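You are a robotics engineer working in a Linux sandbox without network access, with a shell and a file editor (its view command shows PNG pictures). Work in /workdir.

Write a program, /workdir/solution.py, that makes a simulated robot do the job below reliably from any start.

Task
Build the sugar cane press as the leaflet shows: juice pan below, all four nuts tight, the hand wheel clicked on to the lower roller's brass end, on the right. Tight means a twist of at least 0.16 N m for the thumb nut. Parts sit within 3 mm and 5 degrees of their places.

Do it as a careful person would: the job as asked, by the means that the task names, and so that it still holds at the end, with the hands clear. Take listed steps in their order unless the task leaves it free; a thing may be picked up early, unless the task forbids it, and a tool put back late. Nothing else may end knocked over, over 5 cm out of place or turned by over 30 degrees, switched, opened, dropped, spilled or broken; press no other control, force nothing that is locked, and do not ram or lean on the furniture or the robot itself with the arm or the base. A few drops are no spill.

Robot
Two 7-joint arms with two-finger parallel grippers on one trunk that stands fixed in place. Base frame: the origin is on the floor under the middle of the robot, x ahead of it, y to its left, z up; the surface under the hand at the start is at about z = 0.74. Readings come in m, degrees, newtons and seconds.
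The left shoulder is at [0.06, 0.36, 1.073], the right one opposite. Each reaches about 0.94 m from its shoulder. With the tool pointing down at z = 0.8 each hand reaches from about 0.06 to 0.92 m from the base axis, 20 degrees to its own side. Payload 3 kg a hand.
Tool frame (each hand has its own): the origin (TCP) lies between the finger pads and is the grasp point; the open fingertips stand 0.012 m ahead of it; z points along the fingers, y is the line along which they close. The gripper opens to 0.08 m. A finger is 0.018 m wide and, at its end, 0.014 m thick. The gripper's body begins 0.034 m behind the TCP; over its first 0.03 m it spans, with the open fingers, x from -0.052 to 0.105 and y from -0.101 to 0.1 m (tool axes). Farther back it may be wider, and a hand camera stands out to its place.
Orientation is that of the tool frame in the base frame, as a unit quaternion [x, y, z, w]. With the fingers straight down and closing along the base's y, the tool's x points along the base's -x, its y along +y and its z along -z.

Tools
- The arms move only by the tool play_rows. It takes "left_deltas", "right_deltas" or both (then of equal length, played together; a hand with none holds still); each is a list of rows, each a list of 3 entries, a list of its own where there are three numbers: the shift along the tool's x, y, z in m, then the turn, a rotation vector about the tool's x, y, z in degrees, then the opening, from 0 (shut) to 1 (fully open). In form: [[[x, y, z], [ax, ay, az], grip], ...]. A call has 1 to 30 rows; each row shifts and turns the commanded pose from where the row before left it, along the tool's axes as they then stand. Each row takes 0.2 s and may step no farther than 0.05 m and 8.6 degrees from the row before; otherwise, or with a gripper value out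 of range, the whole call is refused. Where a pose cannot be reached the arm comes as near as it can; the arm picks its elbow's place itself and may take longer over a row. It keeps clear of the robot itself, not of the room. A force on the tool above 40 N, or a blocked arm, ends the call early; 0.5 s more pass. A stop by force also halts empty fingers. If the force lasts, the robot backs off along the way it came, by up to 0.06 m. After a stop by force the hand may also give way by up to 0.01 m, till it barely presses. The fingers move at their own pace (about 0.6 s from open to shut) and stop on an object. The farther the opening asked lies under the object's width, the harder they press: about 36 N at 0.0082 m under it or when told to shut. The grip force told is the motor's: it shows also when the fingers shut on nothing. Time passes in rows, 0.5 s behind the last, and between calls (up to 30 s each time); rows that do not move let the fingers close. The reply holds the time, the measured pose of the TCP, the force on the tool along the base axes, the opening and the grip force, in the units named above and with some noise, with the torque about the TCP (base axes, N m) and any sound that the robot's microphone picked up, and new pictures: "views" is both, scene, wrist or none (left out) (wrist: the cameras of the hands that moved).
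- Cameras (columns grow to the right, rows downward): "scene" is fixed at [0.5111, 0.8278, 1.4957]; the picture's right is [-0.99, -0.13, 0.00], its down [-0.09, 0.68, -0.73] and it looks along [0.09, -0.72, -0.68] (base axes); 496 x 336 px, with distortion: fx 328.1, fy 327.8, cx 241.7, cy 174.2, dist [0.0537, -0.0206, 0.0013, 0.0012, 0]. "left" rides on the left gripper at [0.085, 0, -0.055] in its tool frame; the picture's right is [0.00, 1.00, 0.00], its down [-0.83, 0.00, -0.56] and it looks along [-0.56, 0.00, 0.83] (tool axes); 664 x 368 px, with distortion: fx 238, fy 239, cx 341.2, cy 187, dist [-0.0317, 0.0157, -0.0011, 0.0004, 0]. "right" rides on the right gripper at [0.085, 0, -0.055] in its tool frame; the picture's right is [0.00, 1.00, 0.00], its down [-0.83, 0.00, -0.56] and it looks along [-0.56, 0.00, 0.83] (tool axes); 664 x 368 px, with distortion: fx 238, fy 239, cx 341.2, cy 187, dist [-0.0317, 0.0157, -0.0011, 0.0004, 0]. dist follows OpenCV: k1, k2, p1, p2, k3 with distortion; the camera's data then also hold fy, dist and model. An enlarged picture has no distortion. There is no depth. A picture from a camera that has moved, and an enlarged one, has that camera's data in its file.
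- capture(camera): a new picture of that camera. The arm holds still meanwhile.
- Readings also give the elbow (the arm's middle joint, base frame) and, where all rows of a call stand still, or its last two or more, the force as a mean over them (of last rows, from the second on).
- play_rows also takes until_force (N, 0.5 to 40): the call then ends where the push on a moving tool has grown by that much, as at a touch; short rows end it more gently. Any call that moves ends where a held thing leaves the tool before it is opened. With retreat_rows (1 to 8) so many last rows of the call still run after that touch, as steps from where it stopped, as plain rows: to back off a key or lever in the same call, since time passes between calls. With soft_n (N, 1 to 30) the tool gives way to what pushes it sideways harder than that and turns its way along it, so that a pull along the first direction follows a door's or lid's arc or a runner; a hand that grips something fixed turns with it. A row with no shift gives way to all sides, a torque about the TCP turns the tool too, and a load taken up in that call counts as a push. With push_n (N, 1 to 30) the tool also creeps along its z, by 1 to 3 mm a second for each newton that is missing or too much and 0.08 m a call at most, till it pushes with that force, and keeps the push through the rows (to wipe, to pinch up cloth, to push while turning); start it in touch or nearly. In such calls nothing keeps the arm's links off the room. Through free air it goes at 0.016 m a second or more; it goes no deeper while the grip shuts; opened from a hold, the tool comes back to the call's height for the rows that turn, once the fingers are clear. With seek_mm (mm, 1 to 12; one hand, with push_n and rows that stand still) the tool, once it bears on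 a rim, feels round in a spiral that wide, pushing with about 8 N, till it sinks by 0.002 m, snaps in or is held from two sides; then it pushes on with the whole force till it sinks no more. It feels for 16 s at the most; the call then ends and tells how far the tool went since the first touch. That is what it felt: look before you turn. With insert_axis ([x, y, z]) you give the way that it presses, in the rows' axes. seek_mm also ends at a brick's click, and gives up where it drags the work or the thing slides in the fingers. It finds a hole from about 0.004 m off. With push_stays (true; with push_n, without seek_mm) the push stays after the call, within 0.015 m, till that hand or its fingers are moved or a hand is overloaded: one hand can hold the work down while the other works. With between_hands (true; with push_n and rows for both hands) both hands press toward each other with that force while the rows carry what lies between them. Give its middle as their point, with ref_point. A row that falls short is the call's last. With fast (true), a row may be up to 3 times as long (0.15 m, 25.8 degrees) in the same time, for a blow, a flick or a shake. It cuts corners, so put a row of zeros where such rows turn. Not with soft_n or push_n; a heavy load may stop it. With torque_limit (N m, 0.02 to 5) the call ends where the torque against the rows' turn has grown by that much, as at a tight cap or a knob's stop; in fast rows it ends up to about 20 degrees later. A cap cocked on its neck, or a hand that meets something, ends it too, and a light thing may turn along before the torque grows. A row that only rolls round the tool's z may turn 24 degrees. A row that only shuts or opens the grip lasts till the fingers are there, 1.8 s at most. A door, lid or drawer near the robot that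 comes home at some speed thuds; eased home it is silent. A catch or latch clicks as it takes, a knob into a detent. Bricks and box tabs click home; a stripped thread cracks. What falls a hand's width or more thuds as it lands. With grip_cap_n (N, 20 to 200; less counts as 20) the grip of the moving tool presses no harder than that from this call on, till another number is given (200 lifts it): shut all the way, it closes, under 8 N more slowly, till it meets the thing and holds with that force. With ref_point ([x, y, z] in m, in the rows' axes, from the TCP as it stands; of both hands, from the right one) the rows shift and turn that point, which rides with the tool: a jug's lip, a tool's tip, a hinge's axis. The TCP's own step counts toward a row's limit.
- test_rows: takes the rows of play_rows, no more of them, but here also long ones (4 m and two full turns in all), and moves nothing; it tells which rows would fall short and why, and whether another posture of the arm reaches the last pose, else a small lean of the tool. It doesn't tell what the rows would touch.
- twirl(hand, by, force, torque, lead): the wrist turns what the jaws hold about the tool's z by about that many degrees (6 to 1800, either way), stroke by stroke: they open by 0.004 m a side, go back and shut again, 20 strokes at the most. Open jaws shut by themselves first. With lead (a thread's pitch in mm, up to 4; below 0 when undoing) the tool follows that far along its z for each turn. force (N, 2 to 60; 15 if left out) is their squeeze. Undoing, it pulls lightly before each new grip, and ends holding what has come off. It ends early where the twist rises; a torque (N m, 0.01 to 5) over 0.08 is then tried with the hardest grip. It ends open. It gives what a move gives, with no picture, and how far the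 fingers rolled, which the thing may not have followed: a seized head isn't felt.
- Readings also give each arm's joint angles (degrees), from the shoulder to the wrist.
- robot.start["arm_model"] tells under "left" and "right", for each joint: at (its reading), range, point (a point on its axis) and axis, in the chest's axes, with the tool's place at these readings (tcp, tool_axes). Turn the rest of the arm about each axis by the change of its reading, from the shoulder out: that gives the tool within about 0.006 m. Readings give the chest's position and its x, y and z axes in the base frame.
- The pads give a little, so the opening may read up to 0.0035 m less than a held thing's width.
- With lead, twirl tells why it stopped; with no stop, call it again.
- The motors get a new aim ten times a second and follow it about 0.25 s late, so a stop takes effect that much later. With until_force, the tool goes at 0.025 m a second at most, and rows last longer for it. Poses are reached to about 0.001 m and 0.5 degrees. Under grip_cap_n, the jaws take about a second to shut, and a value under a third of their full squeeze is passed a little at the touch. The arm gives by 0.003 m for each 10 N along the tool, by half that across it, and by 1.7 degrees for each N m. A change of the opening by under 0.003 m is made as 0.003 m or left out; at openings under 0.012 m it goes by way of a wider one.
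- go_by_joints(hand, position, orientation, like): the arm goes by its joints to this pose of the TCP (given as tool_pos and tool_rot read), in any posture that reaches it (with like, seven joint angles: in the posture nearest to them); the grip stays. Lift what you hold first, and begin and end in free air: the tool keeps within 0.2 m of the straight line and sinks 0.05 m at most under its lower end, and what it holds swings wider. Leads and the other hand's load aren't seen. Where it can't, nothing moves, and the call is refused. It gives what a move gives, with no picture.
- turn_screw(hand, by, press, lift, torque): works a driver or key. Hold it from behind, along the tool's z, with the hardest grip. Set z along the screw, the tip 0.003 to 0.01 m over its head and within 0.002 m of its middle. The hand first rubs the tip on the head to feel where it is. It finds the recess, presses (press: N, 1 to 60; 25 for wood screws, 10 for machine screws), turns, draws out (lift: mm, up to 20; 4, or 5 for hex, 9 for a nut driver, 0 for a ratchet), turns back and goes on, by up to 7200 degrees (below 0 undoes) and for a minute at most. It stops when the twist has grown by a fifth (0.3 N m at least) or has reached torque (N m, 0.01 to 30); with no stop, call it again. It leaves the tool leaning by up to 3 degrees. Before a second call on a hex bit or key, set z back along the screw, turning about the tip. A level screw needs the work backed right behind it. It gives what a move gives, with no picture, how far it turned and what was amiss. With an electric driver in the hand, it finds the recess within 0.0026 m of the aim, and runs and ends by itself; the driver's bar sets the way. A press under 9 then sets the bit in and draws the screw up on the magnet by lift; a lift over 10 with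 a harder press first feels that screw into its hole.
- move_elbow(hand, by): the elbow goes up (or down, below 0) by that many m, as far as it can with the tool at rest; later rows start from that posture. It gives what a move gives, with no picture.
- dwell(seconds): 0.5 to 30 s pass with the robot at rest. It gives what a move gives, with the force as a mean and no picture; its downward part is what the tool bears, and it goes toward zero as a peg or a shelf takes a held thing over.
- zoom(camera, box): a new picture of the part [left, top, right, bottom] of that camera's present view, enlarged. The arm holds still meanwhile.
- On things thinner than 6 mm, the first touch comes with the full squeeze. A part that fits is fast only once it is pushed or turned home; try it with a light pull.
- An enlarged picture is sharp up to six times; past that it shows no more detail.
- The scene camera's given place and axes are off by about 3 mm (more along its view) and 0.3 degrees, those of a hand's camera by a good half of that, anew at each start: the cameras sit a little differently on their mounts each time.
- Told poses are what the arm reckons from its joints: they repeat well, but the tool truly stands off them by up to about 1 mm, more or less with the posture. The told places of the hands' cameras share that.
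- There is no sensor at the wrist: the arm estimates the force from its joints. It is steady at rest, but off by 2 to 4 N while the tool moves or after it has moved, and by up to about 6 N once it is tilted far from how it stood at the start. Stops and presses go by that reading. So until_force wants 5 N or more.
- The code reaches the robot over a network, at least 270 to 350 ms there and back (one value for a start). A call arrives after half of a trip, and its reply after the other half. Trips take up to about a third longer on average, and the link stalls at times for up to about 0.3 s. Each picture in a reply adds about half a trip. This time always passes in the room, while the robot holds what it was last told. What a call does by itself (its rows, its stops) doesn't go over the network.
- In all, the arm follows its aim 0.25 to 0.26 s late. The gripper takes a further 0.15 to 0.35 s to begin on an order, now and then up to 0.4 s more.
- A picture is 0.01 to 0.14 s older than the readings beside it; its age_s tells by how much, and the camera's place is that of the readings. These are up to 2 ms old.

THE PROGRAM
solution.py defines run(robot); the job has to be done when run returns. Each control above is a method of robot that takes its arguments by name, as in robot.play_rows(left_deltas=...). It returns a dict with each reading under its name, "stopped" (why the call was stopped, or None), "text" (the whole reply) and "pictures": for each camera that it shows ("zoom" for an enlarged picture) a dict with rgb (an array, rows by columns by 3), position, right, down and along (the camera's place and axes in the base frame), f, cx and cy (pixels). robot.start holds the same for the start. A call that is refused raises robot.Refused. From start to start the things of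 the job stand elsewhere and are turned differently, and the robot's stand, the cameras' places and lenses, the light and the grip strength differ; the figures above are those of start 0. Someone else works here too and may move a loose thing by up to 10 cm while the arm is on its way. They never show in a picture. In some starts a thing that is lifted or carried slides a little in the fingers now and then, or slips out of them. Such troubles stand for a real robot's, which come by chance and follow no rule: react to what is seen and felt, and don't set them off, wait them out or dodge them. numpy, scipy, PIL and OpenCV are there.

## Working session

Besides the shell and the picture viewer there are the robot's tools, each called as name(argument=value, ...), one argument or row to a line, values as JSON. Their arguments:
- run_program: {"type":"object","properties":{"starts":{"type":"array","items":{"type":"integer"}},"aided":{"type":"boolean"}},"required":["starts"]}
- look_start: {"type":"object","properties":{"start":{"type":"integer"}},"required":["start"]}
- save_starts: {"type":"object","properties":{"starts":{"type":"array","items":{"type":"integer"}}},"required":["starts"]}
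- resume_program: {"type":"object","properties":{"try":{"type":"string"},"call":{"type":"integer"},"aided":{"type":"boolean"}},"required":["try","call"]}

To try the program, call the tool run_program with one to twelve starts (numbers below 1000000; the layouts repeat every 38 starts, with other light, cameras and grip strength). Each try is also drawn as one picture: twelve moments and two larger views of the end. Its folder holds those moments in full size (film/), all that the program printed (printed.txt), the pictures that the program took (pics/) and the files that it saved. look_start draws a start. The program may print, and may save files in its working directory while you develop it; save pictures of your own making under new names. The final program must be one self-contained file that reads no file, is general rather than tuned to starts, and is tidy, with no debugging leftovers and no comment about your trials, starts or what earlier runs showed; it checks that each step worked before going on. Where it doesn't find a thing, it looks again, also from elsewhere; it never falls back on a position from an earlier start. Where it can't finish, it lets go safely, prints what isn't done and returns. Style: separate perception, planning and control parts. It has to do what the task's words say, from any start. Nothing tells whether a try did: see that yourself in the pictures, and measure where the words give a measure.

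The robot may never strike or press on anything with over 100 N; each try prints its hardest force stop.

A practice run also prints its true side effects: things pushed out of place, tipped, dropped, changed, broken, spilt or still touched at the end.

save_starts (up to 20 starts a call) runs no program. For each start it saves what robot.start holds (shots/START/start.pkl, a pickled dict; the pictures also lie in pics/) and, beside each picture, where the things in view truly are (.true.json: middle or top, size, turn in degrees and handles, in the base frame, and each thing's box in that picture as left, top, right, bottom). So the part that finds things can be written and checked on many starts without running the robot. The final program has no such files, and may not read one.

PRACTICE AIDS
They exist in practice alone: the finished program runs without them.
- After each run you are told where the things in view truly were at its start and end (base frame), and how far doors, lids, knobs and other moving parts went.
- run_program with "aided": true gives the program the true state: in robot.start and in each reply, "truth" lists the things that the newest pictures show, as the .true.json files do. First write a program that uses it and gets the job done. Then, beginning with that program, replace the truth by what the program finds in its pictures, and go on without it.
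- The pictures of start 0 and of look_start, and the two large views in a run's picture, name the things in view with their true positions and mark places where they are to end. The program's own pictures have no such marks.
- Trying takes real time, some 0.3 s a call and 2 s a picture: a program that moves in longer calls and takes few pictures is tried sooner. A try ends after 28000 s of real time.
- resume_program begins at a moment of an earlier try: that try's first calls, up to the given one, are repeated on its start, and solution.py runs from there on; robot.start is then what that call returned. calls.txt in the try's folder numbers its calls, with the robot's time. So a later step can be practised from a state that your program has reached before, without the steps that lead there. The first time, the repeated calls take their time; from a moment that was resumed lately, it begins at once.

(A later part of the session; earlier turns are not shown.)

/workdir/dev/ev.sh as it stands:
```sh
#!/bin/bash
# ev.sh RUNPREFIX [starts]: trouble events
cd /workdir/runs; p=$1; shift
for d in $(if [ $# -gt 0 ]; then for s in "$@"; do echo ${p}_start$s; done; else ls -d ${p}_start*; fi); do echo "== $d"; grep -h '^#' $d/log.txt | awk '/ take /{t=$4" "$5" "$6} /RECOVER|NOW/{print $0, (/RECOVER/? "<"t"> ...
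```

```bash
cd /workdir; cat src/c_perception.py
```

```text
# ============================================================================
# Perception
# ============================================================================

# Colours as (log red/green, log blue/green), reckoned from that of the table.
PALETTE = {"wood": (0.0, 0.0), "grey": (-0.21, 0.38), "green": (-0.72, 0.07), "blue": (-0.58, 0.81),
           "red": (0.72, 0.27), "brass": (0.06, -0.50), "clay": (0.33, 0.03)}


def tones(rgb):
    """Two colour ratios and the brightness of each pixel, all as logarithms."""
    level = np.log(cv2.GaussianBlur(rgb.astype(np.float32), (0, 0), 0.8) + 4)
    return np.dstack([level[..., 0] - level[..., 1], level[..., 2] - level[..., 1], level[..., 1]])


def table_tone(rgb):
    """The tone of the wooden table in a wide picture; it serves as the white balance."""
    tone = tones(rgb).reshape(-1, 3)
    warmth = tone[:, 0] - tone[:, 1]
    low, high = np.percentile(warmth, [60, 90])
    return np.median(tone[(warmth >= low) & (warmth <= high)], axis=0)


def ramp(values, low, high):
    return np.clip((values - low) / (high - low), 0, 1)


def fill(mask, pixels):
    corners = cv2.convexHull(np.clip(pixels, -2e4, 2e4).astype(np.float32))
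    cv2.fillConvexPoly(mask, np.round(corners * 16).astype(np.int32), 1, shift=4)
    return mask


def grown(mask, pixels):
    size = 2 * int(round(pixels)) + 1
    return cv2.dilate(mask, cv2.getStructuringElement(cv2.MORPH_ELLIPSE, (size, size)))


class View:
    """One undistorted picture of a hand's camera, with what hides parts of it."""

    def __init__(self, picture, correction, wood, opening):
        self.focal = picture["f"]
        self.centre = np.array([picture["cx"], picture["cy"]])
        self.told = shift(*picture["position"])
        axes = np.column_stack([picture["right"], picture["down"], picture["along"]])
        self.told[:3, :3] = Rotation.from_matrix(axes).as_matrix()
        self.pose = self.told @ correction
        self.tool = self.told @ inverse(CAMERA)
        self.tone = tones(picture["rgb"]) - np.float32(wood)
        self.shape = self.tone.shape[:2]
        self.shades = self._shades()
        self.hidden = np.zeros(self.shape, np.uint8)
        for limits in finger_boxes(opening):
            self.hide(carry(self.tool, box(*limits)), 0.001)

    def _shades(self):
        """For each colour, how surely every pixel has it."""
        red, blue, light = (self.tone[..., channel] for channel in range(3))
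        near = {name: np.exp(-np.minimum(((red - a) ** 2 + (blue - b) ** 2) / 0.05, 60))
                for name, (a, b) in PALETTE.items()}
        total = sum(near.values())
        shades = {name: value / total for name, value in near.items()}
        table = shades["wood"]
        for size in (501, 121):   # brightness counts from that of the table nearby; dark parts can have its hue too
            self.light = light - cv2.blur(table * light, (size, size)) / (cv2.blur(table, (size, size)) + 0.02)
            table = shades["wood"] * ramp(self.light, -0.8, -0.5)
        plain = shades["grey"] + shades["wood"]
        shades["white"] = np.maximum(shades["grey"] * ramp(self.light, -0.35, -0.1), plain * ramp(self.light, 0.35, 0.55))
        shades["black"] = np.maximum(shades["grey"] * ramp(-self.light, -0.05, 0.15), plain * ramp(-self.light, 0.6, 0.9))
        glare = ramp(self.light, 0.3, 0.5) * ramp(-blue, -0.3, -0.2)
        shades["brass"] = np.maximum(shades["brass"], glare)
        shades["hole"] = -1.5 * light
        return shades

    def colour(self, shade):
        return np.where(self.hidden, np.float32(UNSEEN), self.shades[shade])

    def project(self, points, pose=None):
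        """Pixels and depths of points given in the base frame."""
        local = carry(inverse(self.pose if pose is None else pose), np.atleast_2d(points))
        depth = np.maximum(local[:, 2], 0.005)
        return local[:, :2] / depth[:, None] * self.focal + self.centre, depth

    def on_level(self, pixels, height):
        """Where the rays through these pixels meet a level plane."""
        flat = (np.atleast_2d(pixels) - self.centre) / self.focal
        rays = np.column_stack([flat, np.ones(len(flat))]) @ self.pose[:3, :3].T
        reach = (height - self.pose[2, 3]) / np.minimum(rays[:, 2], -0.05)
        return self.pose[:3, 3] + rays * reach[:, None]

    def scale(self, point):
        """Pixels per metre at a point."""
        return self.focal / self.project(point)[1][0]

    def hide(self, corners, margin):
        pixels, depth = self.project(corners)
        if depth.min() > 0.01:
            self.hidden |= grown(fill(np.zeros(self.shape, np.uint8), pixels), margin * self.focal / depth.mean() + 1)

    def shows(self, pixels):
        column, row = np.round(np.clip(pixels, -1e4, 1e4)).astype(int).T
        seen = (column > 2) & (column < self.shape[1] - 3) & (row > 2) & (row < self.shape[0] - 3)
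        seen[seen] = self.hidden[row[seen], column[seen]] == 0
        return seen

    def read(self, image, pixels):
        grid = np.float32(pixels).reshape(len(pixels), -1, 2)
        values = cv2.remap(image, grid[..., 0], grid[..., 1], cv2.INTER_LINEAR, borderMode=cv2.BORDER_REPLICATE)
        return values.reshape(np.shape(pixels)[:-1])

    def share(self, shade, points):
        """The mean sureness of a colour over those of the points that are in sight."""
        pixels = self.project(points)[0]
        pixels = pixels[self.shows(pixels)]
        return float(self.read(self.shades[shade], pixels).mean()) if len(pixels) else 0.0


# ---- Fitting a known shape to the edges in pictures -------------------------

@dataclass
class Edges:
    """Points on a shape's outline, and where a picture shows an edge beside each."""
    points: np.ndarray    # in the shape's own axes
    pixels: np.ndarray
    normals: np.ndarray
    metres: np.ndarray    # the size of a pixel there
    miss: np.ndarray      # pixels from the outline to the edge; infinite where none is seen
    shades: np.ndarray


@dataclass
class Fit:
    pose: np.ndarray
    correction: np.ndarray
    agreement: dict       # per colour: the share of the outline that lies on an edge

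    @property
    def score(self):
        return float(np.mean(list(self.agreement.values()))) if self.agreement else 0.0


def facing(solids, pose, camera):
    """The solids without those holes that are turned away from the camera."""
    eye = carry(inverse(pose), camera[:3, 3])
    return [(corners, shade) for corners, shade in solids
            if shade != "hole" or angle_between(Z * corners[0, 2], eye - corners[0]) < 70]


def trace(view, camera, solids, pose, reach):
    """Searches the picture across the outline of the solids, up to reach metres each way."""
    solids = facing(solids, pose, camera)
    projected = [view.project(carry(pose, corners), camera) for corners, _ in solids]
    cover = {}
    for (_, shade), (pixels, _) in zip(solids, projected):
        fill(cover.setdefault(shade, np.zeros(view.shape, np.uint8)), pixels)
    pieces = []
    for (corners, shade), (pixels, depth) in zip(solids, projected):
        first = cv2.convexHull(pixels.astype(np.float32), returnPoints=False)[:, 0]
        second = np.roll(first, -1)
        sides = pixels[second] - pixels[first]
        lengths = np.linalg.norm(sides, axis=1) + 1e-9
        starts = np.concatenate([[0], np.cumsum(lengths)])
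        stations = np.arange(1, starts[-1], np.clip(starts[-1] / 60, 1.5, 5))
        side = np.searchsorted(starts, stations, side="right") - 1
        part = (stations - starts[side]) / lengths[side]
        spots = pixels[first[side]] + sides[side] * part[:, None]
        normals = np.column_stack([sides[side, 1], -sides[side, 0]]) / lengths[side, None]
        outside = spots + 2.5 * normals
        keep = view.shows(outside) & view.shows(spots - 2.5 * normals)
        column, row = np.round(outside[keep]).astype(int).T
        keep[keep] = cover[shade][row, column] == 0
        if not keep.any():
            continue
        a, b, part, spots, normals = first[side[keep]], second[side[keep]], part[keep], spots[keep], normals[keep]
        part = part * depth[a] / (part * depth[a] + (1 - part) * depth[b])
        metres = depth.mean() / view.focal
        miss = nearest_edge(view, shade, spots, normals, np.clip(reach / metres, 2.5, 60))
        pieces.append((corners[a] + (corners[b] - corners[a]) * part[:, None],
                       spots + normals * np.where(np.isfinite(miss), miss, 0)[:, None], normals,
                       np.full(len(spots), metres), miss, np.full(len(spots), shade, "U8")))
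    return Edges(*map(np.concatenate, zip(*pieces))) if pieces else None


def nearest_edge(view, shade, spots, normals, reach):
    """How far along each normal the colour falls off most steeply."""
    steps = np.arange(-np.ceil(reach) - 2, np.ceil(reach) + 2.1, 0.5)
    profile = view.read(view.shades[shade], spots[:, None] + normals[:, None] * steps[None, :, None])
    fall, steps = profile[:, :-6] - profile[:, 6:], steps[3:-3]
    best = np.argmax(np.minimum(fall, 0.6 + 0.2 * fall) * np.exp(-0.5 * (steps / reach) ** 2), axis=1)
    peak = fall[np.arange(len(best)), best]
    weight = np.clip(fall - 0.5 * peak[:, None], 0, None) * (np.abs(steps - steps[best, None]) < 3)
    middle = (weight * steps).sum(axis=1) / (weight.sum(axis=1) + 1e-9)
    return np.where(peak > 0.15, middle, np.inf)


def fit(views, solids, pose, freedom, reaches, axes=np.eye(3), camera_freedom=None):
    """Moves a shape till its outline lies on the edges in the views.

    freedom holds how far it may plausibly shift along and turn about the axes;
    with camera_freedom, the camera's seat on its mount is fitted as well.
    """
    spread = np.concatenate([freedom, np.zeros(6) if camera_freedom is None else camera_freedom])
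    free = np.flatnonzero(spread)

    def unpack(values):
        change = np.zeros(12)
        change[free] = values * spread[free]
        result = placed(turn(axes @ change[3:6]) @ pose, pose[:3, 3] + axes @ change[:3])
        return result, shift(*change[6:9]) @ turn(change[9:])

    def traces(values, reach):
        guess, correction = unpack(values)
        found = [(view, trace(view, view.pose @ correction, solids, guess, reach)) for view in views]
        return [(view, edges) for view, edges in found if edges is not None]

    def misses(values, found, reach):
        guess, correction = unpack(values)
        errors = []
        for view, edges in found:
            pixels = view.project(carry(guess, edges.points), view.pose @ correction)[0]
            error = ((pixels - edges.pixels) * edges.normals).sum(axis=1)
            errors.append((error / np.maximum(reach / 3 / edges.metres, 0.5))[np.isfinite(edges.miss)])
        error = np.concatenate(errors)
        return np.concatenate([0.5 * np.sign(error) * np.sqrt(np.log1p(error ** 2)), values])

    values = np.zeros(len(free))
    for reach in reaches:
        found = traces(values, reach)
        if found:
            values = least_squares(misses, values, args=(found, reach), max_nfev=8).x
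    found = [edges for _, edges in traces(values, 0.001)]
    agreement = {}
    if found:
        close = np.concatenate([np.abs(edges.miss) < np.maximum(1.3, 0.0006 / edges.metres) for edges in found])
        shades = np.concatenate([edges.shades for edges in found])
        agreement = {str(shade): float(close[shades == shade].mean()) for shade in np.unique(shades)}
    return Fit(*unpack(values), agreement)


# ---- Searching a picture for parts -------------------------------------------

UNSEEN = 0.3   # how surely a hidden pixel is taken to have any colour
LEAST_OVERLAP = {"green": 0.4, "grey": 0.5, "white": 0.5, "blue": 0.5, "black": 0.5, "brass": 0.4, "red": 0.35}


def silhouette(view, kind, pose, corner=(0, 0), shape=None, shades=None):
    mask = np.zeros(shape or view.shape, np.uint8)
    for corners, shade in kind.solids:
        if shade in (shades or (kind.shade,)):
            fill(mask, view.project(carry(pose, corners))[0] - corner)
    return mask


def stencil(mask, margin):
    """Weights that sum to one on a silhouette and to minus one on a band round it."""
    band = grown(mask, margin) - mask
    return np.float32(mask / max(mask.sum(), 1) - band / max(band.sum(), 1))


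def seeds(view, kind, shade):
    """Places in the picture where enough of the kind's colour lies together."""
    middle = view.on_level(view.centre, TABLE)[0]
    size = max(kind.size * view.scale(middle), 3.0)
    dense = cv2.blur(shade, (int(size) | 1, int(size) | 1))
    if kind is WHEEL:
        dense = cv2.blur(shade, (int(7 * size) | 1, int(7 * size) | 1)) * 5
    extent = kind.length * view.scale(middle)
    places = []
    while len(places) < 14:
        _, peak, _, pixel = cv2.minMaxLoc(dense)
        if peak < 0.45:
            break
        places.append(np.array(pixel, float))
        cv2.circle(dense, pixel, int(max(0.5 * extent, size)), 0, -1)
    return places


def match(view, kind, seed, rest):
    """The best overlap with its colour of the kind's silhouette in a rest near a seed, and that pose."""
    extent, level = kind.length, TABLE + rest[2, 3]
    place = view.on_level(seed, level)[0]
    scale = min(view.scale(place), 300 / extent)
    half, slack = int((0.75 * extent + 0.01) * scale) + 3, int(0.55 * extent * scale) + 2
    move = np.float32([[1, 0, half + slack - seed[0]], [0, 1, half + slack - seed[1]]])
    patch = cv2.warpAffine(view.colour(kind.shade), move, (2 * (half + slack) + 1,) * 2, borderValue=UNSEEN)
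    options = []
    for heading in range(0, 180, 10):
        pose = placed(turn(Z, heading) @ rest, place)
        mask = silhouette(view, kind, pose, seed - half, (2 * half + 1,) * 2)
        _, score, _, spot = cv2.minMaxLoc(cv2.matchTemplate(patch, stencil(mask, max(0.006 * scale, 2)), cv2.TM_CCORR))
        options.append((score, placed(pose, view.on_level(seed + spot - slack, level)[0])))
    return max(options, key=lambda option: option[0])


def overlap(view, kind, pose):
    """How well the kind's silhouette at a pose covers its colour and no more, from -1 to 1."""
    margin = np.clip(0.005 * view.scale(pose[:3, 3]), 2, 15)
    return float((stencil(silhouette(view, kind, pose), margin) * view.colour(kind.shade)).sum())


def in_sight(view, kind, pose):
    return view.shows(view.project(carry(pose, kind.balls[::3, :3]))[0]).mean()


def holes(view, kind, pose):
    """For each hole in sight: how much darker it is than the face round it, and how light that face is."""
    found = []
    for corners, shade in facing(kind.solids, pose, view.pose):
        middle = corners.mean(axis=0)
        inner, outer = (view.project(carry(pose, middle + (corners - middle) * size))[0] for size in (0.4, 1.6))
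        if shade == "hole" and view.shows(inner).all():
            face = np.median(view.read(view.light, outer))
            found.append((face - np.mean(view.read(view.light, inner)), face))
    return np.reshape(found, (-1, 2))


def notch_match(view, kind, pose):
    """From -1 to 1: whether a bearing's drilled face has a dark band across it just if it should have a notch."""
    level = next((corners[0, 2] for corners, shade in facing(kind.solids, pose, view.pose) if shade == "hole"), 0)
    strip = view.project(carry(pose, [(x, y, level) for x in np.linspace(-0.0105, 0.0105, 8) for y in (-0.004, 0, 0.004)]))[0]
    if not level or not view.shows(strip).all():
        return 0.0
    light = view.read(view.light, strip).reshape(-1, 3).mean(axis=1)
    band = np.max(np.linspace(light[0], light[-1], len(light)) - light)
    return np.clip((band - 0.11) / 0.1, -1, 1) * (1 if np.sign(level) in kind.notches else -1)


def brass_share(view, kind, pose):
    corners = next(corners for corners, shade in kind.solids if shade == "brass")
    middle = corners.mean(axis=0)
    return view.share("brass", carry(pose, middle + 0.5 * (corners - middle)))


def fit_on_table(views, kind, pose):
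    """Fits a part that keeps its rest. A wheel in its holder may lean and roll a little."""
    stands = kind is WHEEL and abs(pose[2, 1]) < 0.5
    spins = kind is not NUT or abs(pose[2, 2]) < 0.9
    axes = turn(Z, bearing_of(pose[:3, 1]))[:3, :3]
    return fit(views, kind.solids, pose, (0.02, 0.02, 0, 2 * stands, 2 * stands, 15 * spins), (0.008, 0.004, 0.0015), axes)


def fit_in_hand(view, kind, pose):
    """The pose of a held part, which may have slid and swung between the pads."""
    freedom = (0.003, 0.0003, 0.003, 0, 2, 0) if kind is NUT else (0.003, 0.0005, 0.003, 0.5, 4, 0.2)
    pivot, results = placed(view.tool, (view.tool if kind in BEARINGS else pose)[:3, 3]), []
    for angle in (0, -12, 12, -25, 25, -40, 40):
        start = pivot @ turn(Y, angle) @ inverse(pivot) @ pose
        result = fit([view], kind.solids, start, freedom, (0.006, 0.003, 0.0015, 0.001), view.tool[:3, :3])
        results.append((result.agreement.get(kind.shade, 0) - abs(angle) / 200, result.pose))
        if results[-1][0] > 0.55:
            break
    return max(results, key=lambda result: result[0])[1]


def fit_pan(view, seat, frame):
    """The pose of the pan on the frame's plate, where pedestals and studs hide some of it."""
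    for corners, _ in FRAME.solids:
        if corners[:, 2].max() > PAN_HEIGHT:
            view.hide(carry(frame, corners), 0.002)
    return fit([view], PAN.solids, seat, (0.004, 0.003, 0, 0, 0, 3), (0.006, 0.003, 0.0015, 0.001)).pose


def confirm(view, kind, pose):
    """Fits a part near a pose on the table and checks its telling marks; gives a Thing or None."""
    pose = fit_on_table([view], kind, pose).pose
    sureness, marks = overlap(view, kind, pose), holes(view, kind, pose)
    if sureness < LEAST_OVERLAP[kind.shade]:
        return None
    if len(marks):
        contrast, face = marks[:, 0].min(), marks[:, 1].mean()
        if contrast < 0.15 or (abs(pose[2, 2]) > 0.9 and kind is (BOTTOM if face < 0.1 else CLAMP)):
            return None
    elif kind in (*BEARINGS, NUT):
        sureness /= 2
    steepness = (view.pose[2, 3] - pose[2, 3]) / distance(pose, view.pose)
    return Thing(kind, pose, sureness * in_sight(view, kind, pose) ** 4 * steepness)


def identify(view, kind, pose):
    """Tells from the brass on a rough find which roller it is and which way round a part lies."""
    if kind in ROLLERS or kind is WHEEL:
        marked = WHEEL if kind is WHEEL else DRIVE_ROLLER
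        pose = fit_on_table([view], WHEEL if kind is WHEEL else PLAIN_ROLLER, pose).pose
        ends = pose, placed(turn(Z, 180) @ pose, pose[:3, 3])
        pose = max(ends, key=lambda option: brass_share(view, marked, option))
        if brass_share(view, marked, pose) > 0.3:
            kind = marked
        elif kind is WHEEL:
            pose = max(ends, key=lambda option: option[:3, 1] @ (view.pose - option)[:3, 3])
        elif view.shows(view.project(carry(pose, [(0, side * 0.095, 0) for side in SIDES]))[0]).all():
            kind = PLAIN_ROLLER
        else:
            return None
    return confirm(view, kind, pose)


def is_present(view, kind, pose):
    """Whether a part's colour fills its outline, as far as that is in sight."""
    mask = silhouette(view, kind, pose) > view.hidden
    return not mask.any() or view.shades[kind.shade][mask].mean() > 0.45


def is_gone(view, thing):
    """Whether the view shows bare table where the thing was."""
    if in_sight(view, thing.kind, thing.pose) < 0.9:
        return False
    mask = silhouette(view, thing.kind, thing.pose) > 0
    return view.shades["wood"][mask].mean() > 0.75 and view.shades[thing.kind.shade][mask].mean() < 0.2


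def table_mask(view):
    wood = np.uint8(view.shades["wood"] > 0.6)
    wood = cv2.morphologyEx(wood, cv2.MORPH_OPEN, np.ones((9, 9), np.uint8))
    rows, columns = np.nonzero(wood)
    if len(rows) < 100:
        return np.ones(view.shape, np.uint8)
    return grown(fill(np.zeros(view.shape, np.uint8), np.column_stack([columns, rows])), 6)


def rough_finds(view, kind, ground, rests):
    """Poses, the likeliest first, at which the picture may show a part of this kind on that ground."""
    options = [max((match(view, kind, seed, rest) for rest in rests), key=lambda option: option[0])
               for seed in seeds(view, kind, view.colour(kind.shade) * ground)]
    return [pose for score, pose in sorted(options, key=lambda option: -option[0]) if score > 0.8 * LEAST_OVERLAP[kind.shade]]


def search(view, kinds):
    """All parts of these kinds that the view shows in their usual rests."""
    finds = []
    ground = table_mask(view) * (1 - view.hidden)
    for kind in kinds:
        if kind is PLAIN_ROLLER and DRIVE_ROLLER in kinds:
            continue
        for pose in rough_finds(view, kind, ground, kind.rests[:1]):
            pixel = view.project(pose[:3, 3])[0]
            thing = view.shows(pixel)[0] and ground[int(pixel[0, 1]), int(pixel[0, 0])] and identify(view, kind, pose)
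            if thing:
                finds.append(thing)
                covered = silhouette(view, thing.kind, thing.pose, shades=(kind.shade, "brass"))
                ground = ground * (1 - grown(covered, 4 if kind is WHEEL else 2))
    return finds


def evidence(view, kind, pose):
    """How much of a picture a pose explains: its colour under the silhouette, its holes, its notch and its brass."""
    area = (silhouette(view, kind, pose) * (2 * view.colour(kind.shade) - 1)).sum() / view.scale(pose[:3, 3]) ** 2
    marks = np.clip(holes(view, kind, pose)[:, 0], -0.2, 0.4).sum()
    if kind in (DRIVE_ROLLER, WHEEL):
        marks += brass_share(view, kind, pose)
    if kind in BEARINGS:
        marks += 0.4 * notch_match(view, kind, pose)
    return area / (kind.size * kind.length) + 0.5 * marks


def recognise(views, kind, guess, trust):
    """Finds from close views how a part lies near a guess: in one of its rests, or leaning. Gives a Thing or None.

    trust is how much more evidence it takes to prefer another way of lying to the guessed one.
    """
    options, first, point = [(fit_on_table(views, kind, guess), -trust)], views[0], guess[:3, 3]
    leans = resting(kind.solids, *(turn(X, angle) for angle in (30, -30, 55, -55))) if kind is WHEEL else []
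    for index, rest in enumerate(kind.rests + leans):
        pose = match(first, kind, first.project(point)[0][0], rest)[1]
        for end in (0, 180):
            start = placed(turn(Z, end) @ pose, pose[:3, 3])
            if index < len(kind.rests):
                options.append((fit_on_table(views, kind, start), 0))
            if len(views) > 1:
                options.append((fit(views, kind.solids, start, (0.02,) * 3 + (15,) * 3, (0.016, 0.008, 0.004, 0.0015)), 0.3))
    pose = max(options, key=lambda option: np.mean([evidence(view, kind, option[0].pose) for view in views])
               + option[0].score - option[1])[0].pose
    things = [thing for thing in (identify(view, kind, pose) for view in views) if thing and thing.sureness > 0.1]
    return max(things, key=lambda thing: thing.sureness, default=None)


def leaflet_foot(view, frame):
    """Points on the line where the leaflet stands on the table behind the frame."""
    paper = np.uint8((view.shades["grey"] > 0.6) & (view.light > -0.1) & (view.hidden == 0))
    size = int(0.008 * view.scale(frame[:3, 3])) | 1
    paper = cv2.morphologyEx(paper, cv2.MORPH_OPEN, np.ones((size, size), np.uint8))
    count, labels = cv2.connectedComponents(paper)
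    best = np.zeros((0, 3))
    for label in range(1, count):
        rows, columns = np.nonzero(labels == label)
        points = view.on_level(np.column_stack([columns, rows]), TABLE)
        near, ahead = points[:, 0].min(), frame[0, 3]
        foot = points[points[:, 0] < near + 0.045]
        if (ahead + 0.12 < near < ahead + 0.32 and len(rows) > len(best) and np.ptp(foot[:, 1]) > 0.17
                and abs(np.median(foot[:, 1]) - frame[1, 3]) < 0.3):
            best = foot
    return best


def locate_leaflet(views, frame):
    """The leaflet's pose, or None where no view shows it."""
    feet = np.vstack([leaflet_foot(view, frame) for view in views])
    if len(feet) == 0:
        return None
    left, right = np.percentile(feet[:, 1], [99.8, 0.2])
    options = [fit(views, LEAFLET.solids, shift(np.percentile(feet[:, 0], 15), middle, TABLE),
                   (0.03, 0.05, 0, 0, 0, 5), (0.03, 0.015, 0.006, 0.003))
               for middle in (left - LEAFLET_WIDTH / 2, right + LEAFLET_WIDTH / 2)]
    return max(options, key=lambda option: option.score).pose


# ---- The table itself ----------------------------------------------------------

GROUND_STEP = 0.015


def read_ground(views, frame, known):
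    """Points of the table top, and balls round whatever stands on it besides the known groups of balls."""
    xs, ys = np.arange(-0.40, 0.30, GROUND_STEP), np.arange(-0.80, 0.80, GROUND_STEP)
    points = frame[:3, 3] * (1, 1, 0) + np.array([(x, y, TABLE) for x in xs for y in ys])
    seen, bare = np.zeros((2, len(points)), bool)
    for view in views:
        pixels = view.project(points)[0]
        wood = view.read(view.shades["wood"], pixels) > 0.5
        covered = np.zeros(view.shape, np.uint8)
        for balls in known:
            fill(covered, view.project(balls[:, :3])[0])
        shown = view.shows(pixels)
        bare |= shown & wood
        seen |= shown & (view.read(grown(covered, 5), pixels) == 0)
    grid = bare.reshape(len(xs), len(ys))
    on_table = np.maximum.accumulate(grid, axis=0)
    strange = np.uint8(seen.reshape(grid.shape) & ~grid & on_table)
    strange = cv2.morphologyEx(strange, cv2.MORPH_OPEN, np.ones((3, 3), np.uint8)).ravel() > 0
    layers = [np.column_stack([points[strange] + Z * height, np.full(strange.sum(), 0.012)]) for height in (0.02, 0.05, 0.08)]
    return points[(on_table & np.maximum.accumulate(grid[::-1], axis=0)[::-1]).ravel() & ~strange], np.vstack(layers)
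```

```bash
cd /workdir; W=200 dev/ev.sh 035 129 131 134 135 137 147 | grep -v "None true" | sed -E 's/array//; s/  +/ /g' | cut -c1-170
```

```text
== 035_start129
52 NOW INJECT drop juice pan [ 0.656 -0.3057 0.9068] thud 
54 the juice pan slipped <right juice pan>
65 NOW juice pan [ 0.7195 -0.2779 0.755 ] views [62, 65] (('jui', 0.721, -0.277, 0.755, 1, 0.7), 23, ([0., 0., 1.])) true [([0.722, -0.277, 0.755], -67, 0)] 
65 NOW looked [ 0.6559 -0.3057 0.9068] missing [] 
92 NOW INJECT drop bottom bearing [0.4136 0.5191 0.9028] 
94 the bottom bearing slipped <left bottom bearing>
104 NOW bottom bearing [0.4021 0.4971 0.751 ] views [101, 104] (('bot', 0.402, 0.497, 0.751, 1, 0.64), -119, ([0., 0., 1.])) true [([0.402, 0.497, 0.751], -29, 0)] 
104 NOW looked [0.4136 0.5191 0.9027] missing [] 
141 NOW bottom bearing [0.4616 0.4691 0.751 ] views [138, 141] (('bot', 0.464, 0.468, 0.751, 1, 0.63), 29, ([0., 0., 1.])) true [([0.464, 0.468, 0.751], -60, 0)] 
233 NOW INJECT drop clamp bearing [0.3948 0.3257 0.913 ] thudthud 
235 the clamp bearing slipped <right clamp bearing>
284 NOW clamp bearing [0.3431 0.057 0.7817] views [281, 284] (('cla', 0.466, -0.004, 0.755, -0.5, 0.17), -110, ([-0.1, 0.8, -0.5])) true [([0.466, -0.005, 0.756], 155, 0)
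478 NOW looked [0.3948 0.3257 0.9129] missing ['clamp bearing'] 
757 NOW looked [ 0.5715 -0.0228 0.9735] missing ['clamp bearing'] 
== 035_start131
55 NOW thumb nut [ 0.4042 -0.1728 0.7531] views [52, 55] (('thu', 0.4, -0.173, 0.748, 1, 0.72), -150, ([0., 0., 1.])) true [([0.4, -0.173, 0.748], -93, 0)] 
55 NOW looked [ 0.6559 -0.0086 0.74 ] missing [] 
80 NOW INJECT drop bottom bearing [0.4605 0.2515 0.9018] thud 
82 the bottom bearing slipped <right bottom bearing>
94 NOW bottom bearing [0.4665 0.266 0.75 ] views [91, 94] (('bot', 0.468, 0.267, 0.75, 0, 0.65), 100, ([0., 1., 0.])) true [([0.467, 0.266, 0.75], 52, 90)] 
94 NOW looked [0.4605 0.2515 0.9018] missing [] 
146 NOW bottom bearing [0.4959 0.3614 0.782 ] views [143, 146] (('bot', 0.496, 0.358, 0.782, 0, 0.32), 0, ([-1., 0., 0.])) true [([0.496, 0.357, 0.782], 90, 90)] 
150 the bottom bearing is not where it was <left bottom bearing>
160 NOW bottom bearing [0.4952 0.3586 0.782 ] views [157, 160] (('bot', 0.496, 0.358, 0.782, 0, 0.32), 0, ([-1., 0., 0.])) true [([0.496, 0.357, 0.782], 90, 90)] 
160 NOW looked [0.5023 0.3579 0.8908] missing [] 
206 NOW INJECT drop spacer bearing [0.6417 0.4116 0.9292] thud 
208 the spacer bearing slipped <left spacer bearing>
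218 NOW spacer bearing [0.6633 0.4496 0.7497] views [215, 218] (('spa', 0.664, 0.449, 0.75, 0, 0.72), -120, ([0., 1., 0.])) true [([0.664, 0.448, 0.75], -31, 90)] 
218 NOW looked [0.6416 0.4116 0.9291] missing [] 
254 NOW spacer bearing [0.4959 0.3764 0.7817] views [251, 254] (('spa', 0.495, 0.377, 0.782, 0, 0.36), -179, ([-1., 0., 0.])) true [([0.495, 0.376, 0.782], 91, 90)] 
322 NOW clamp bearing [ 0.7099 -0.1694 0.756 ] views [319, 322] (('cla', 0.711, -0.169, 0.756, 1, 0.63), 47, ([0., 0., 1.])) true [([0.711, -0.17, 0.756], -43, 0)] 
347 NOW INJECT drop thumb nut [ 0.5696 -0.3754 0.8999] thudthud, thud 
349 the thumb nut slipped <right thumb nut>
445 NOW looked [ 0.5696 -0.3754 0.8999] missing ['thumb nut'] 
457 NOW INJECT drop thumb nut [ 0.402 -0.1723 0.8992] ud, thud, thud, thud 
459 the thumb nut slipped <left thumb nut>
554 NOW looked [ 0.402 -0.1723 0.8991] missing ['thumb nut'] 
697 NOW looked [0.6953 0.0501 0.9716] missing ['thumb nut'] 
== 035_start134
81 NOW bottom bearing [0.6521 0.3858 0.751 ] views [78, 81] (('bot', 0.652, 0.387, 0.751, 1, 0.51), 120, ([0., 0., 1.])) true [([0.652, 0.386, 0.751], -150, 0)] 
90 NOW INJECT drop bottom bearing [0.6548 0.3796 0.9022] thud 
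92 the bottom bearing slipped <left bottom bearing>
102 NOW bottom bearing [0.6262 0.2745 0.75 ] views [99, 102] (('bot', 0.627, 0.276, 0.75, 0, 0.55), 95, ([0., 1., 0.])) true [([0.627, 0.275, 0.75], -46, 90)] 
102 NOW looked [0.6548 0.3796 0.9022] missing [] 
117 NOW bottom bearing [0.8255 0.0868 0.751 ] views [114, 117] (('bot', 0.826, 0.086, 0.751, 1, 0.75), 17, ([0., 0., 1.])) true [([0.826, 0.085, 0.751], 108, 0)] 
137 NOW bottom bearing [0.8621 0.3858 0.751 ] views [134, 137] (('bot', 0.861, 0.386, 0.751, 1, 0.61), 30, ([0., 0., 1.])) true [([0.862, 0.385, 0.751], 120, 0)] 
173 NOW bottom bearing [0.5921 0.1908 0.782 ] views [170, 173] (('bot', 0.591, 0.191, 0.782, 0, 0.32), -180, ([-1., 0., 0.])) true [([0.591, 0.191, 0.782], 90, 90)] 
270 NOW INJECT drop clamp bearing [ 0.5219 -0.0235 0.8177] 
272 the clamp bearing slipped <right clamp bearing>
282 NOW clamp bearing [ 0.526 -0.0307 0.756 ] views [279, 282] (('cla', 0.524, -0.03, 0.756, 1, 0.64), -69, ([0., 0., 1.])) true [([0.525, -0.031, 0.756], 21, 0)] 
282 NOW looked [ 0.5219 -0.0235 0.8177] missing [] 
327 NOW INJECT drop thumb nut [ 0.5872 -0.2053 0.8993] thud 
329 the thumb nut slipped <right thumb nut>
339 NOW thumb nut [ 0.5793 -0.2467 0.7485] views [336, 339] (('thu', 0.579, -0.246, 0.748, 1, 0.72), 80, ([0., 0., 1.])) true [([0.579, -0.247, 0.748], -128, 0)] 
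339 NOW looked [ 0.5872 -0.2053 0.8992] missing [] 
348 NOW INJECT drop thumb nut [ 0.6018 -0.34 0.8992] thudthud 
350 the thumb nut slipped <right thumb nut>
361 NOW thumb nut [ 0.6465 -0.4629 0.7485] views [358, 361] (('thu', 0.648, -0.463, 0.748, -1, 0.67), 80, ([ 0., 0., -1.])) true [([0.647, -0.464, 0.748], -178, 180)] 
361 NOW looked [ 0.6018 -0.34 0.8992] missing [] 
427 NOW thumb nut [ 0.7623 -0.2108 0.7485] views [424, 427] (('thu', 0.761, -0.21, 0.748, 1, 0.73), 20, ([0., 0., 1.])) true [([0.76, -0.211, 0.748], 141, 0)] 
476 NOW thumb nut [ 0.5471 -0.1992 0.7531] views [473, 476] (('thu', 0.551, -0.198, 0.753, 0, 0.35), 116, ([-1., 0., 0.])) true [([0.551, -0.199, 0.753], -152, 90)] 
496 NOW thumb nut [ 0.5471 -0.1992 0.7485] views [493, 496] (('thu', 0.55, -0.203, 0.748, 1, 0.71), 120, ([0., 0., 1.])) true [([0.55, -0.203, 0.748], -82, 0)] 
527 NOW INJECT drop hand wheel [ 0.7117 -0.302 0.9538] thudthudthud 
529 the hand wheel slipped <right hand wheel>
540 NOW hand wheel [ 0.6996 -0.2027 0.754 ] views [537, 540] (('han', 0.7, -0.204, 0.754, 0, 0.63), 6, ([ 0., -1., 0.])) true [([0.699, -0.204, 0.756], -83, 1)] 
540 NOW looked [ 0.7117 -0.302 0.9538] missing [] 
546 NOW hand wheel [ 0.6997 -0.2039 0.754 ] views [543, 546] (('han', 0.7, -0.204, 0.754, 0, 0.62), 6, ([ 0., -1., 0.])) true [([0.699, -0.204, 0.756], -83, 1)] 
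== 035_start135
52 NOW INJECT drop juice pan [ 0.5586 -0.2151 0.8415] 
54 the juice pan slipped <right juice pan>
64 NOW juice pan [ 0.6184 -0.2485 0.755 ] views [61, 64] (('jui', 0.623, -0.25, 0.755, 1, 0.68), 149, ([0., 0., 1.])) true [([0.623, -0.251, 0.755], 60, 0)] 
64 NOW looked [ 0.5586 -0.2151 0.8415] missing [] 
89 the bottom bearing slipped <left bottom bearing>
100 NOW bottom bearing [0.4649 0.3817 0.751 ] views [97, 100] (('bot', 0.464, 0.382, 0.75, 0, 0.65), -148, ([0., 1., 0.])) true [([0.464, 0.382, 0.75], -150, 90)] 
100 NOW looked [0.4795 0.37 0.8327] missing [] 
109 NOW INJECT drop bottom bearing [0.5585 0.5276 0.9025] thud 
111 the bottom bearing slipped <left bottom bearing>
122 NOW bottom bearing [0.5313 0.5131 0.751 ] views [119, 122] (('bot', 0.53, 0.511, 0.75, 0, 0.59), -53, ([0., 1., 0.])) true [([0.531, 0.511, 0.75], -72, 90)] 
122 NOW looked [0.5585 0.5276 0.9025] missing [] 
144 NOW bottom bearing [ 0.6005 -0.2548 0.782 ] views [141, 144] (('bot', 0.597, -0.254, 0.782, 0, 0.33), 89, ([-1., 0., 0.])) true [([0.599, -0.254, 0.782], 0, 90)] 
154 the bottom bearing slipped <left bottom bearing>
166 NOW bottom bearing [ 0.5968 -0.2467 0.782 ] views [163, 166] (('bot', 0.596, -0.247, 0.782, 0, 0.33), 91, ([-1., 0., 0.])) true [([0.598, -0.247, 0.782], 1, 90)] 
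166 NOW looked [ 0.5978 -0.2478 0.8879] missing [] 
205 NOW bottom bearing [0.4805 0.4352 0.782 ] views [202, 205] (('bot', 0.485, 0.432, 0.782, 0, 0.6), -119, ([-1., 0., 0.])) true [([0.485, 0.432, 0.782], 150, 90)] 
210 the bottom bearing is not where it was <right bottom bearing>
222 NOW bottom bearing [0.4853 0.4329 0.782 ] views [219, 222] (('bot', 0.485, 0.432, 0.782, 0, 0.61), -119, ([-1., 0., 0.])) true [([0.485, 0.432, 0.782], 150, 90)] 
222 NOW looked [0.4794 0.4274 0.8938] missing [] 
231 the bottom bearing slipped <right bottom bearing>
243 NOW bottom bearing [0.4795 0.4209 0.782 ] views [240, 243] (('bot', 0.478, 0.42, 0.782, 0, 0.61), -119, ([-1., 0., 0.])) true [([0.479, 0.42, 0.782], 150, 90)] 
243 NOW looked [0.4805 0.4263 0.8891] missing [] 
248 the bottom bearing is not where it was <right bottom bearing>
260 NOW bottom bearing [0.479 0.4201 0.782 ] views [257, 260] (('bot', 0.478, 0.42, 0.782, 0, 0.61), -120, ([-1., 0., 0.])) true [([0.479, 0.42, 0.782], 150, 90)] 
260 NOW looked [0.4756 0.4139 0.8915] missing [] 
351 NOW INJECT drop clamp bearing [ 0.505 -0.0327 0.9129] thudthud 
353 the clamp bearing slipped <left clamp bearing>
365 NOW clamp bearing [ 0.4971 -0.1498 0.7498] views [362, 365] (('cla', 0.495, -0.15, 0.75, 0, 0.67), -19, ([0., 1., 0.])) true [([0.497, -0.149, 0.75], -23, 90)] 
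365 NOW looked [ 0.505 -0.0327 0.9129] missing [] 
389 NOW clamp bearing [0.4805 0.3002 0.756 ] views [386, 389] (('cla', 0.48, 0.3, 0.756, 1, 0.66), 61, ([0., 0., 1.])) true [([0.481, 0.3, 0.756], -30, 0)] 
400 the clamp bearing slipped <right clamp bearing>
412 NOW clamp bearing [0.513 0.2525 0.756 ] views [409, 412] (('cla', 0.513, 0.252, 0.756, -1, 0.67), 74, ([ 0., 0., -1.])) true [([0.513, 0.252, 0.756], 165, 180)] 
412 NOW looked [0.4776 0.2922 0.9507] missing [] 
435 NOW clamp bearing [ 0.4655 -0.0148 0.7817] views [432, 435] (('cla', 0.465, -0.015, 0.782, 0, 0.34), -29, ([-1., 0., 0.])) true [([0.465, -0.015, 0.782], 60, 90)] 
440 the clamp bearing is not where it was <right clamp bearing>
450 NOW clamp bearing [ 0.464 -0.0139 0.7817] views [447, 450] (('cla', 0.464, -0.016, 0.782, 0, 0.35), -30, ([-1., 0., 0.])) true [([0.465, -0.015, 0.782], 60, 90)] 
450 NOW looked [ 0.475 -0.0218 0.8919] missing [] 
475 the clamp bearing slipped <left clamp bearing>
486 NOW clamp bearing [0.5131 0.2626 0.756 ] views [483, 486] (('cla', 0.513, 0.261, 0.756, -1, 0.66), -105, ([ 0., 0., -1.])) true [([0.513, 0.261, 0.756], 166, 180)] 
486 NOW looked [0.5216 0.285 0.8432] missing [] 
493 the fingers missed the clamp bearing <left clamp bearing>
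504 NOW clamp bearing [0.4477 0.275 0.756 ] views [501, 504] (('cla', 0.447, 0.274, 0.756, -1, 0.73), 66, ([ 0., 0., -1.])) true [([0.447, 0.274, 0.756], 156, 180)] 
504 NOW looked [0.522 0.2945 0.7676] missing [] 
524 NOW clamp bearing [0.4805 0.3002 0.7817] views [521, 524] (('cla', 0.48, 0.301, 0.782, 0, 0.46), -122, ([-1., 0., 0.])) true [([0.481, 0.301, 0.782], -30, 90)] 
549 NOW INJECT drop thumb nut [ 0.59 -0.0631 0.8997] thudthudthud 
551 the thumb nut slipped <left thumb nut>
561 NOW thumb nut [ 0.6613 -0.0654 0.7485] views [558, 561] (('thu', 0.662, -0.065, 0.748, 1, 0.8), 10, ([0., 0., 1.])) true [([0.662, -0.065, 0.752], -176, 163)] 
561 NOW looked [ 0.59 -0.0631 0.8997] missing [] 
564 the thumb nut is not where it was <left thumb nut>
576 NOW thumb nut [ 0.4724 -0.2111 0.7485] views [573, 576] (('thu', 0.471, -0.211, 0.751, 0.7, 0.7), 24, ([0.5, 0.5, 0.7])) true [([0.473, -0.211, 0.751], 110, 47)] 
576 NOW looked [ 0.4735 -0.1978 0.8296] missing [] 
585 NOW INJECT drop thumb nut [ 0.5633 -0.1312 0.8992] thud 
587 the thumb nut slipped <right thumb nut>
597 NOW thumb nut [ 0.5757 -0.0882 0.7485] views [594, 597] (('thu', 0.575, -0.09, 0.748, -1, 0.7), -160, ([-0., 0., -1.])) true [([0.577, -0.09, 0.748], -127, 180)] 
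597 NOW looked [ 0.5633 -0.1312 0.8992] missing [] 
649 NOW thumb nut [ 0.4955 -0.2098 0.7485] views [646, 649] (('thu', 0.493, -0.204, 0.748, 1, 0.72), -90, ([0., 0., 1.])) true [([0.495, -0.204, 0.748], 111, 0)] 
698 NOW thumb nut [ 0.6591 -0.0379 0.7485] views [695, 698] (('thu', 0.661, -0.059, 0.748, -1, 0.81), -130, ([ 0., 0., -1.])) true [([0.663, -0.058, 0.748], -177, 180)] 
721 NOW thumb nut [ 0.5405 -0.0298 0.7531] views [718, 721] (('thu', 0.541, -0.031, 0.753, 0, 0.7), 119, ([-1., 0., 0.])) true [([0.541, -0.031, 0.753], -150, 90)] 
743 NOW thumb nut [ 0.5405 -0.0298 0.7485] views [740, 743] (('thu', 0.542, -0.034, 0.748, 1, 0.72), 120, ([0., 0., 1.])) true [([0.543, -0.033, 0.748], -83, 0)] 
779 NOW thumb nut [ 0.6613 -0.0586 0.7485] views [776, 779] (('thu', 0.661, -0.058, 0.748, -1, 0.76), -130, ([ 0., 0., -1.])) true [([0.663, -0.058, 0.748], -177, 180)] 
== 035_start137
84 NOW bottom bearing [ 0.5819 -0.196 0.751 ] views [81, 84] (('bot', 0.582, -0.199, 0.751, 1, 0.62), 29, ([0., 0., 1.])) true [([0.581, -0.197, 0.751], 119, 0)] 
98 NOW INJECT drop bottom bearing [ 0.5863 -0.1942 0.8937] thud 
100 the bottom bearing slipped <left bottom bearing>
112 NOW bottom bearing [ 0.5807 -0.1988 0.751 ] views [109, 112] (('bot', 0.582, -0.199, 0.751, 1, 0.63), 29, ([0., 0., 1.])) true [([0.581, -0.198, 0.751], 119, 0)] 
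112 NOW looked [ 0.5863 -0.1942 0.8936] missing [] 
150 NOW bottom bearing [0.4169 0.284 0.751 ] views [147, 150] (('bot', 0.418, 0.283, 0.751, 1, 0.74), -1, ([0., 0., 1.])) true [([0.417, 0.284, 0.751], -91, 0)] 
201 NOW INJECT drop spacer bearing [0.4142 0.4065 0.9277] thudthud 
203 the spacer bearing slipped <left spacer bearing>
213 NOW spacer bearing [0.4502 0.3235 0.7498] views [210, 213] (('spa', 0.451, 0.325, 0.75, 0, 0.34), 84, ([0., 1., 0.])) true [([0.45, 0.325, 0.75], 170, 90)] 
213 NOW looked [0.4142 0.4065 0.9276] missing [] 
249 NOW spacer bearing [0.4169 0.284 0.7817] views [246, 249] (('spa', 0.418, 0.284, 0.782, 0, 0.43), -62, ([-1., 0., 0.])) true [([0.417, 0.285, 0.782], -150, 90)] 
290 the spacer bearing does not go to its seat <right spacer bearing>
306 NOW spacer bearing [ 0.5969 -0.211 0.765 ] views [303, 306] (('spa', 0.598, -0.211, 0.765, 1, 0.72), 60, ([0., 0., 1.])) true [([0.597, -0.21, 0.765], -30, 180)] 
314 NOW looked [0.5744 0.2011 0.9877] missing [] 
355 the fingers missed the clamp bearing <right clamp bearing>
367 NOW clamp bearing [0.4487 0.2251 0.756 ] views [364, 367] (('cla', 0.449, 0.224, 0.755, 1, 0.68), 152, ([ 0., -0., 1.])) true [([0.448, 0.225, 0.756], -118, 0)] 
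367 NOW looked [0.4162 0.1469 0.7686] missing [] 
410 NOW INJECT drop thumb nut [0.426 0.0725 0.9001] thud 
412 the thumb nut slipped <right thumb nut>
510 NOW looked [0.426 0.0725 0.9001] missing ['thumb nut'] 
522 NOW INJECT drop thumb nut [ 0.5121 -0.0926 0.8986] thudthud, thudthud 
524 the thumb nut slipped <right thumb nut>
534 NOW thumb nut [ 0.576 -0.1352 0.7485] views [531, 534] (('thu', 0.575, -0.135, 0.748, 1, 0.71), 20, ([0., 0., 1.])) true [([0.575, -0.134, 0.748], -73, 0)] 
627 NOW looked [ 0.5121 -0.0926 0.8986] missing ['thumb nut'] 
793 NOW looked [0.577 0.0782 0.9737] missing ['thumb nut'] 
== 035_start147
65 NOW spacer bearing [0.7229 0.419 0.765 ] views [62, 65] (('spa', 0.723, 0.418, 0.765, 1, 0.72), -150, ([0., 0., 1.])) true [([0.723, 0.418, 0.765], -60, 0)] 
70 the juice pan is not where it was <right juice pan>
80 NOW juice pan [ 0.5981 -0.3545 0.755 ] views [77, 80] (('jui', 0.599, -0.354, 0.755, 1, 0.7), 11, ([0., 0., 1.])) true [([0.598, -0.353, 0.755], -79, 0)] 
80 NOW looked [ 0.5803 -0.3952 0.8377] missing [] 
154 NOW INJECT drop spacer bearing [0.7298 0.4219 0.928 ] thud 
156 the spacer bearing slipped <left spacer bearing>
166 NOW spacer bearing [0.7273 0.4321 0.7498] views [163, 166] (('spa', 0.727, 0.432, 0.75, 0, 0.73), -119, ([0., 1., 0.])) true [([0.725, 0.433, 0.75], 153, 90)] 
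166 NOW looked [0.7297 0.4219 0.9278] missing [] 
202 NOW spacer bearing [0.4979 0.344 0.7817] views [199, 202] (('spa', 0.498, 0.344, 0.782, 0, 0.37), -180, ([-1., 0., 0.])) true [([0.497, 0.345, 0.782], 90, 90)] 
248 NOW INJECT drop clamp bearing [0.4872 0.1632 0.9143] 
250 the clamp bearing slipped <right clamp bearing>
262 NOW clamp bearing [0.5362 0.1141 0.7498] views [259, 262] (('cla', 0.537, 0.112, 0.75, 0, 0.66), -131, ([0., 1., 0.])) true [([0.536, 0.113, 0.75], 139, 90)] 
262 NOW looked [0.4872 0.1632 0.9143] missing [] 
302 NOW clamp bearing [0.4829 0.149 0.7817] views [299, 302] (('cla', 0.484, 0.149, 0.782, 0, 0.34), 149, ([-1., 0., 0.])) true [([0.483, 0.149, 0.782], 60, 90)] 
332 NOW INJECT drop thumb nut [ 0.5545 -0.2815 0.8994] thud 
334 the thumb nut slipped <right thumb nut>
344 NOW thumb nut [ 0.567 -0.2384 0.7485] views [341, 344] (('thu', 0.567, -0.239, 0.748, -1, 0.7), -150, ([ 0., 0., -1.])) true [([0.566, -0.238, 0.748], 6, 180)] 
344 NOW looked [ 0.5545 -0.2815 0.8994] missing [] 
358 NOW INJECT drop thumb nut [ 0.4841 -0.212 0.8986] thudthud 
360 the thumb nut slipped <left thumb nut>
375 NOW thumb nut [ 0.5217 -0.223 0.7531] views [372, 375] (('thu', 0.521, -0.222, 0.753, 0, 0.67), -14, ([-1., 0., 0.])) true [([0.52, -0.221, 0.753], -105, 90)] 
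375 NOW looked [ 0.4841 -0.212 0.8985] missing [] 
436 the thumb nut is not where it was <right thumb nut>
446 NOW thumb nut [ 0.5212 -0.2228 0.7531] views [443, 446] (('thu', 0.521, -0.222, 0.753, 0, 0.68), -14, ([-1., 0., 0.])) true [([0.52, -0.221, 0.753], -105, 90)] 
446 NOW looked [ 0.5311 -0.2262 0.8325] missing [] 
466 NOW thumb nut [ 0.4979 -0.166 0.7485] views [463, 466] (('thu', 0.496, -0.163, 0.748, 1, 0.71), 120, ([0., 0., 1.])) true [([0.495, -0.162, 0.748], -128, 0)] 
512 NOW thumb nut [ 0.5279 -0.211 0.7531] views [509, 512] (('thu', 0.538, -0.23, 0.748, 1, 0.72), 20, ([0., 0., 1.])) true [([0.537, -0.229, 0.748], 52, 0)] 
549 NOW INJECT drop hand wheel [ 0.7139 -0.1975 0.9403] thud 
551 the hand wheel slipped <right hand wheel>
561 NOW hand wheel [ 0.7467 -0.0961 0.8045] views [558, 561] (('han', 0.75, -0.088, 0.782, 0.6, 0.35), 81, ([ 0.1, -0.8, 0.6])) true [([0.75, -0.086, 0.782], -122, 39)] 
561 NOW looked [ 0.7138 -0.1975 0.9401] missing [] 
567 NOW hand wheel [ 0.75 -0.0876 0.7818] views [564, 567] (('han', 0.75, -0.087, 0.782, 0.6, 0.82), 82, ([ 0.1, -0.8, 0.6])) true [([0.75, -0.086, 0.782], -122, 39)] 
```

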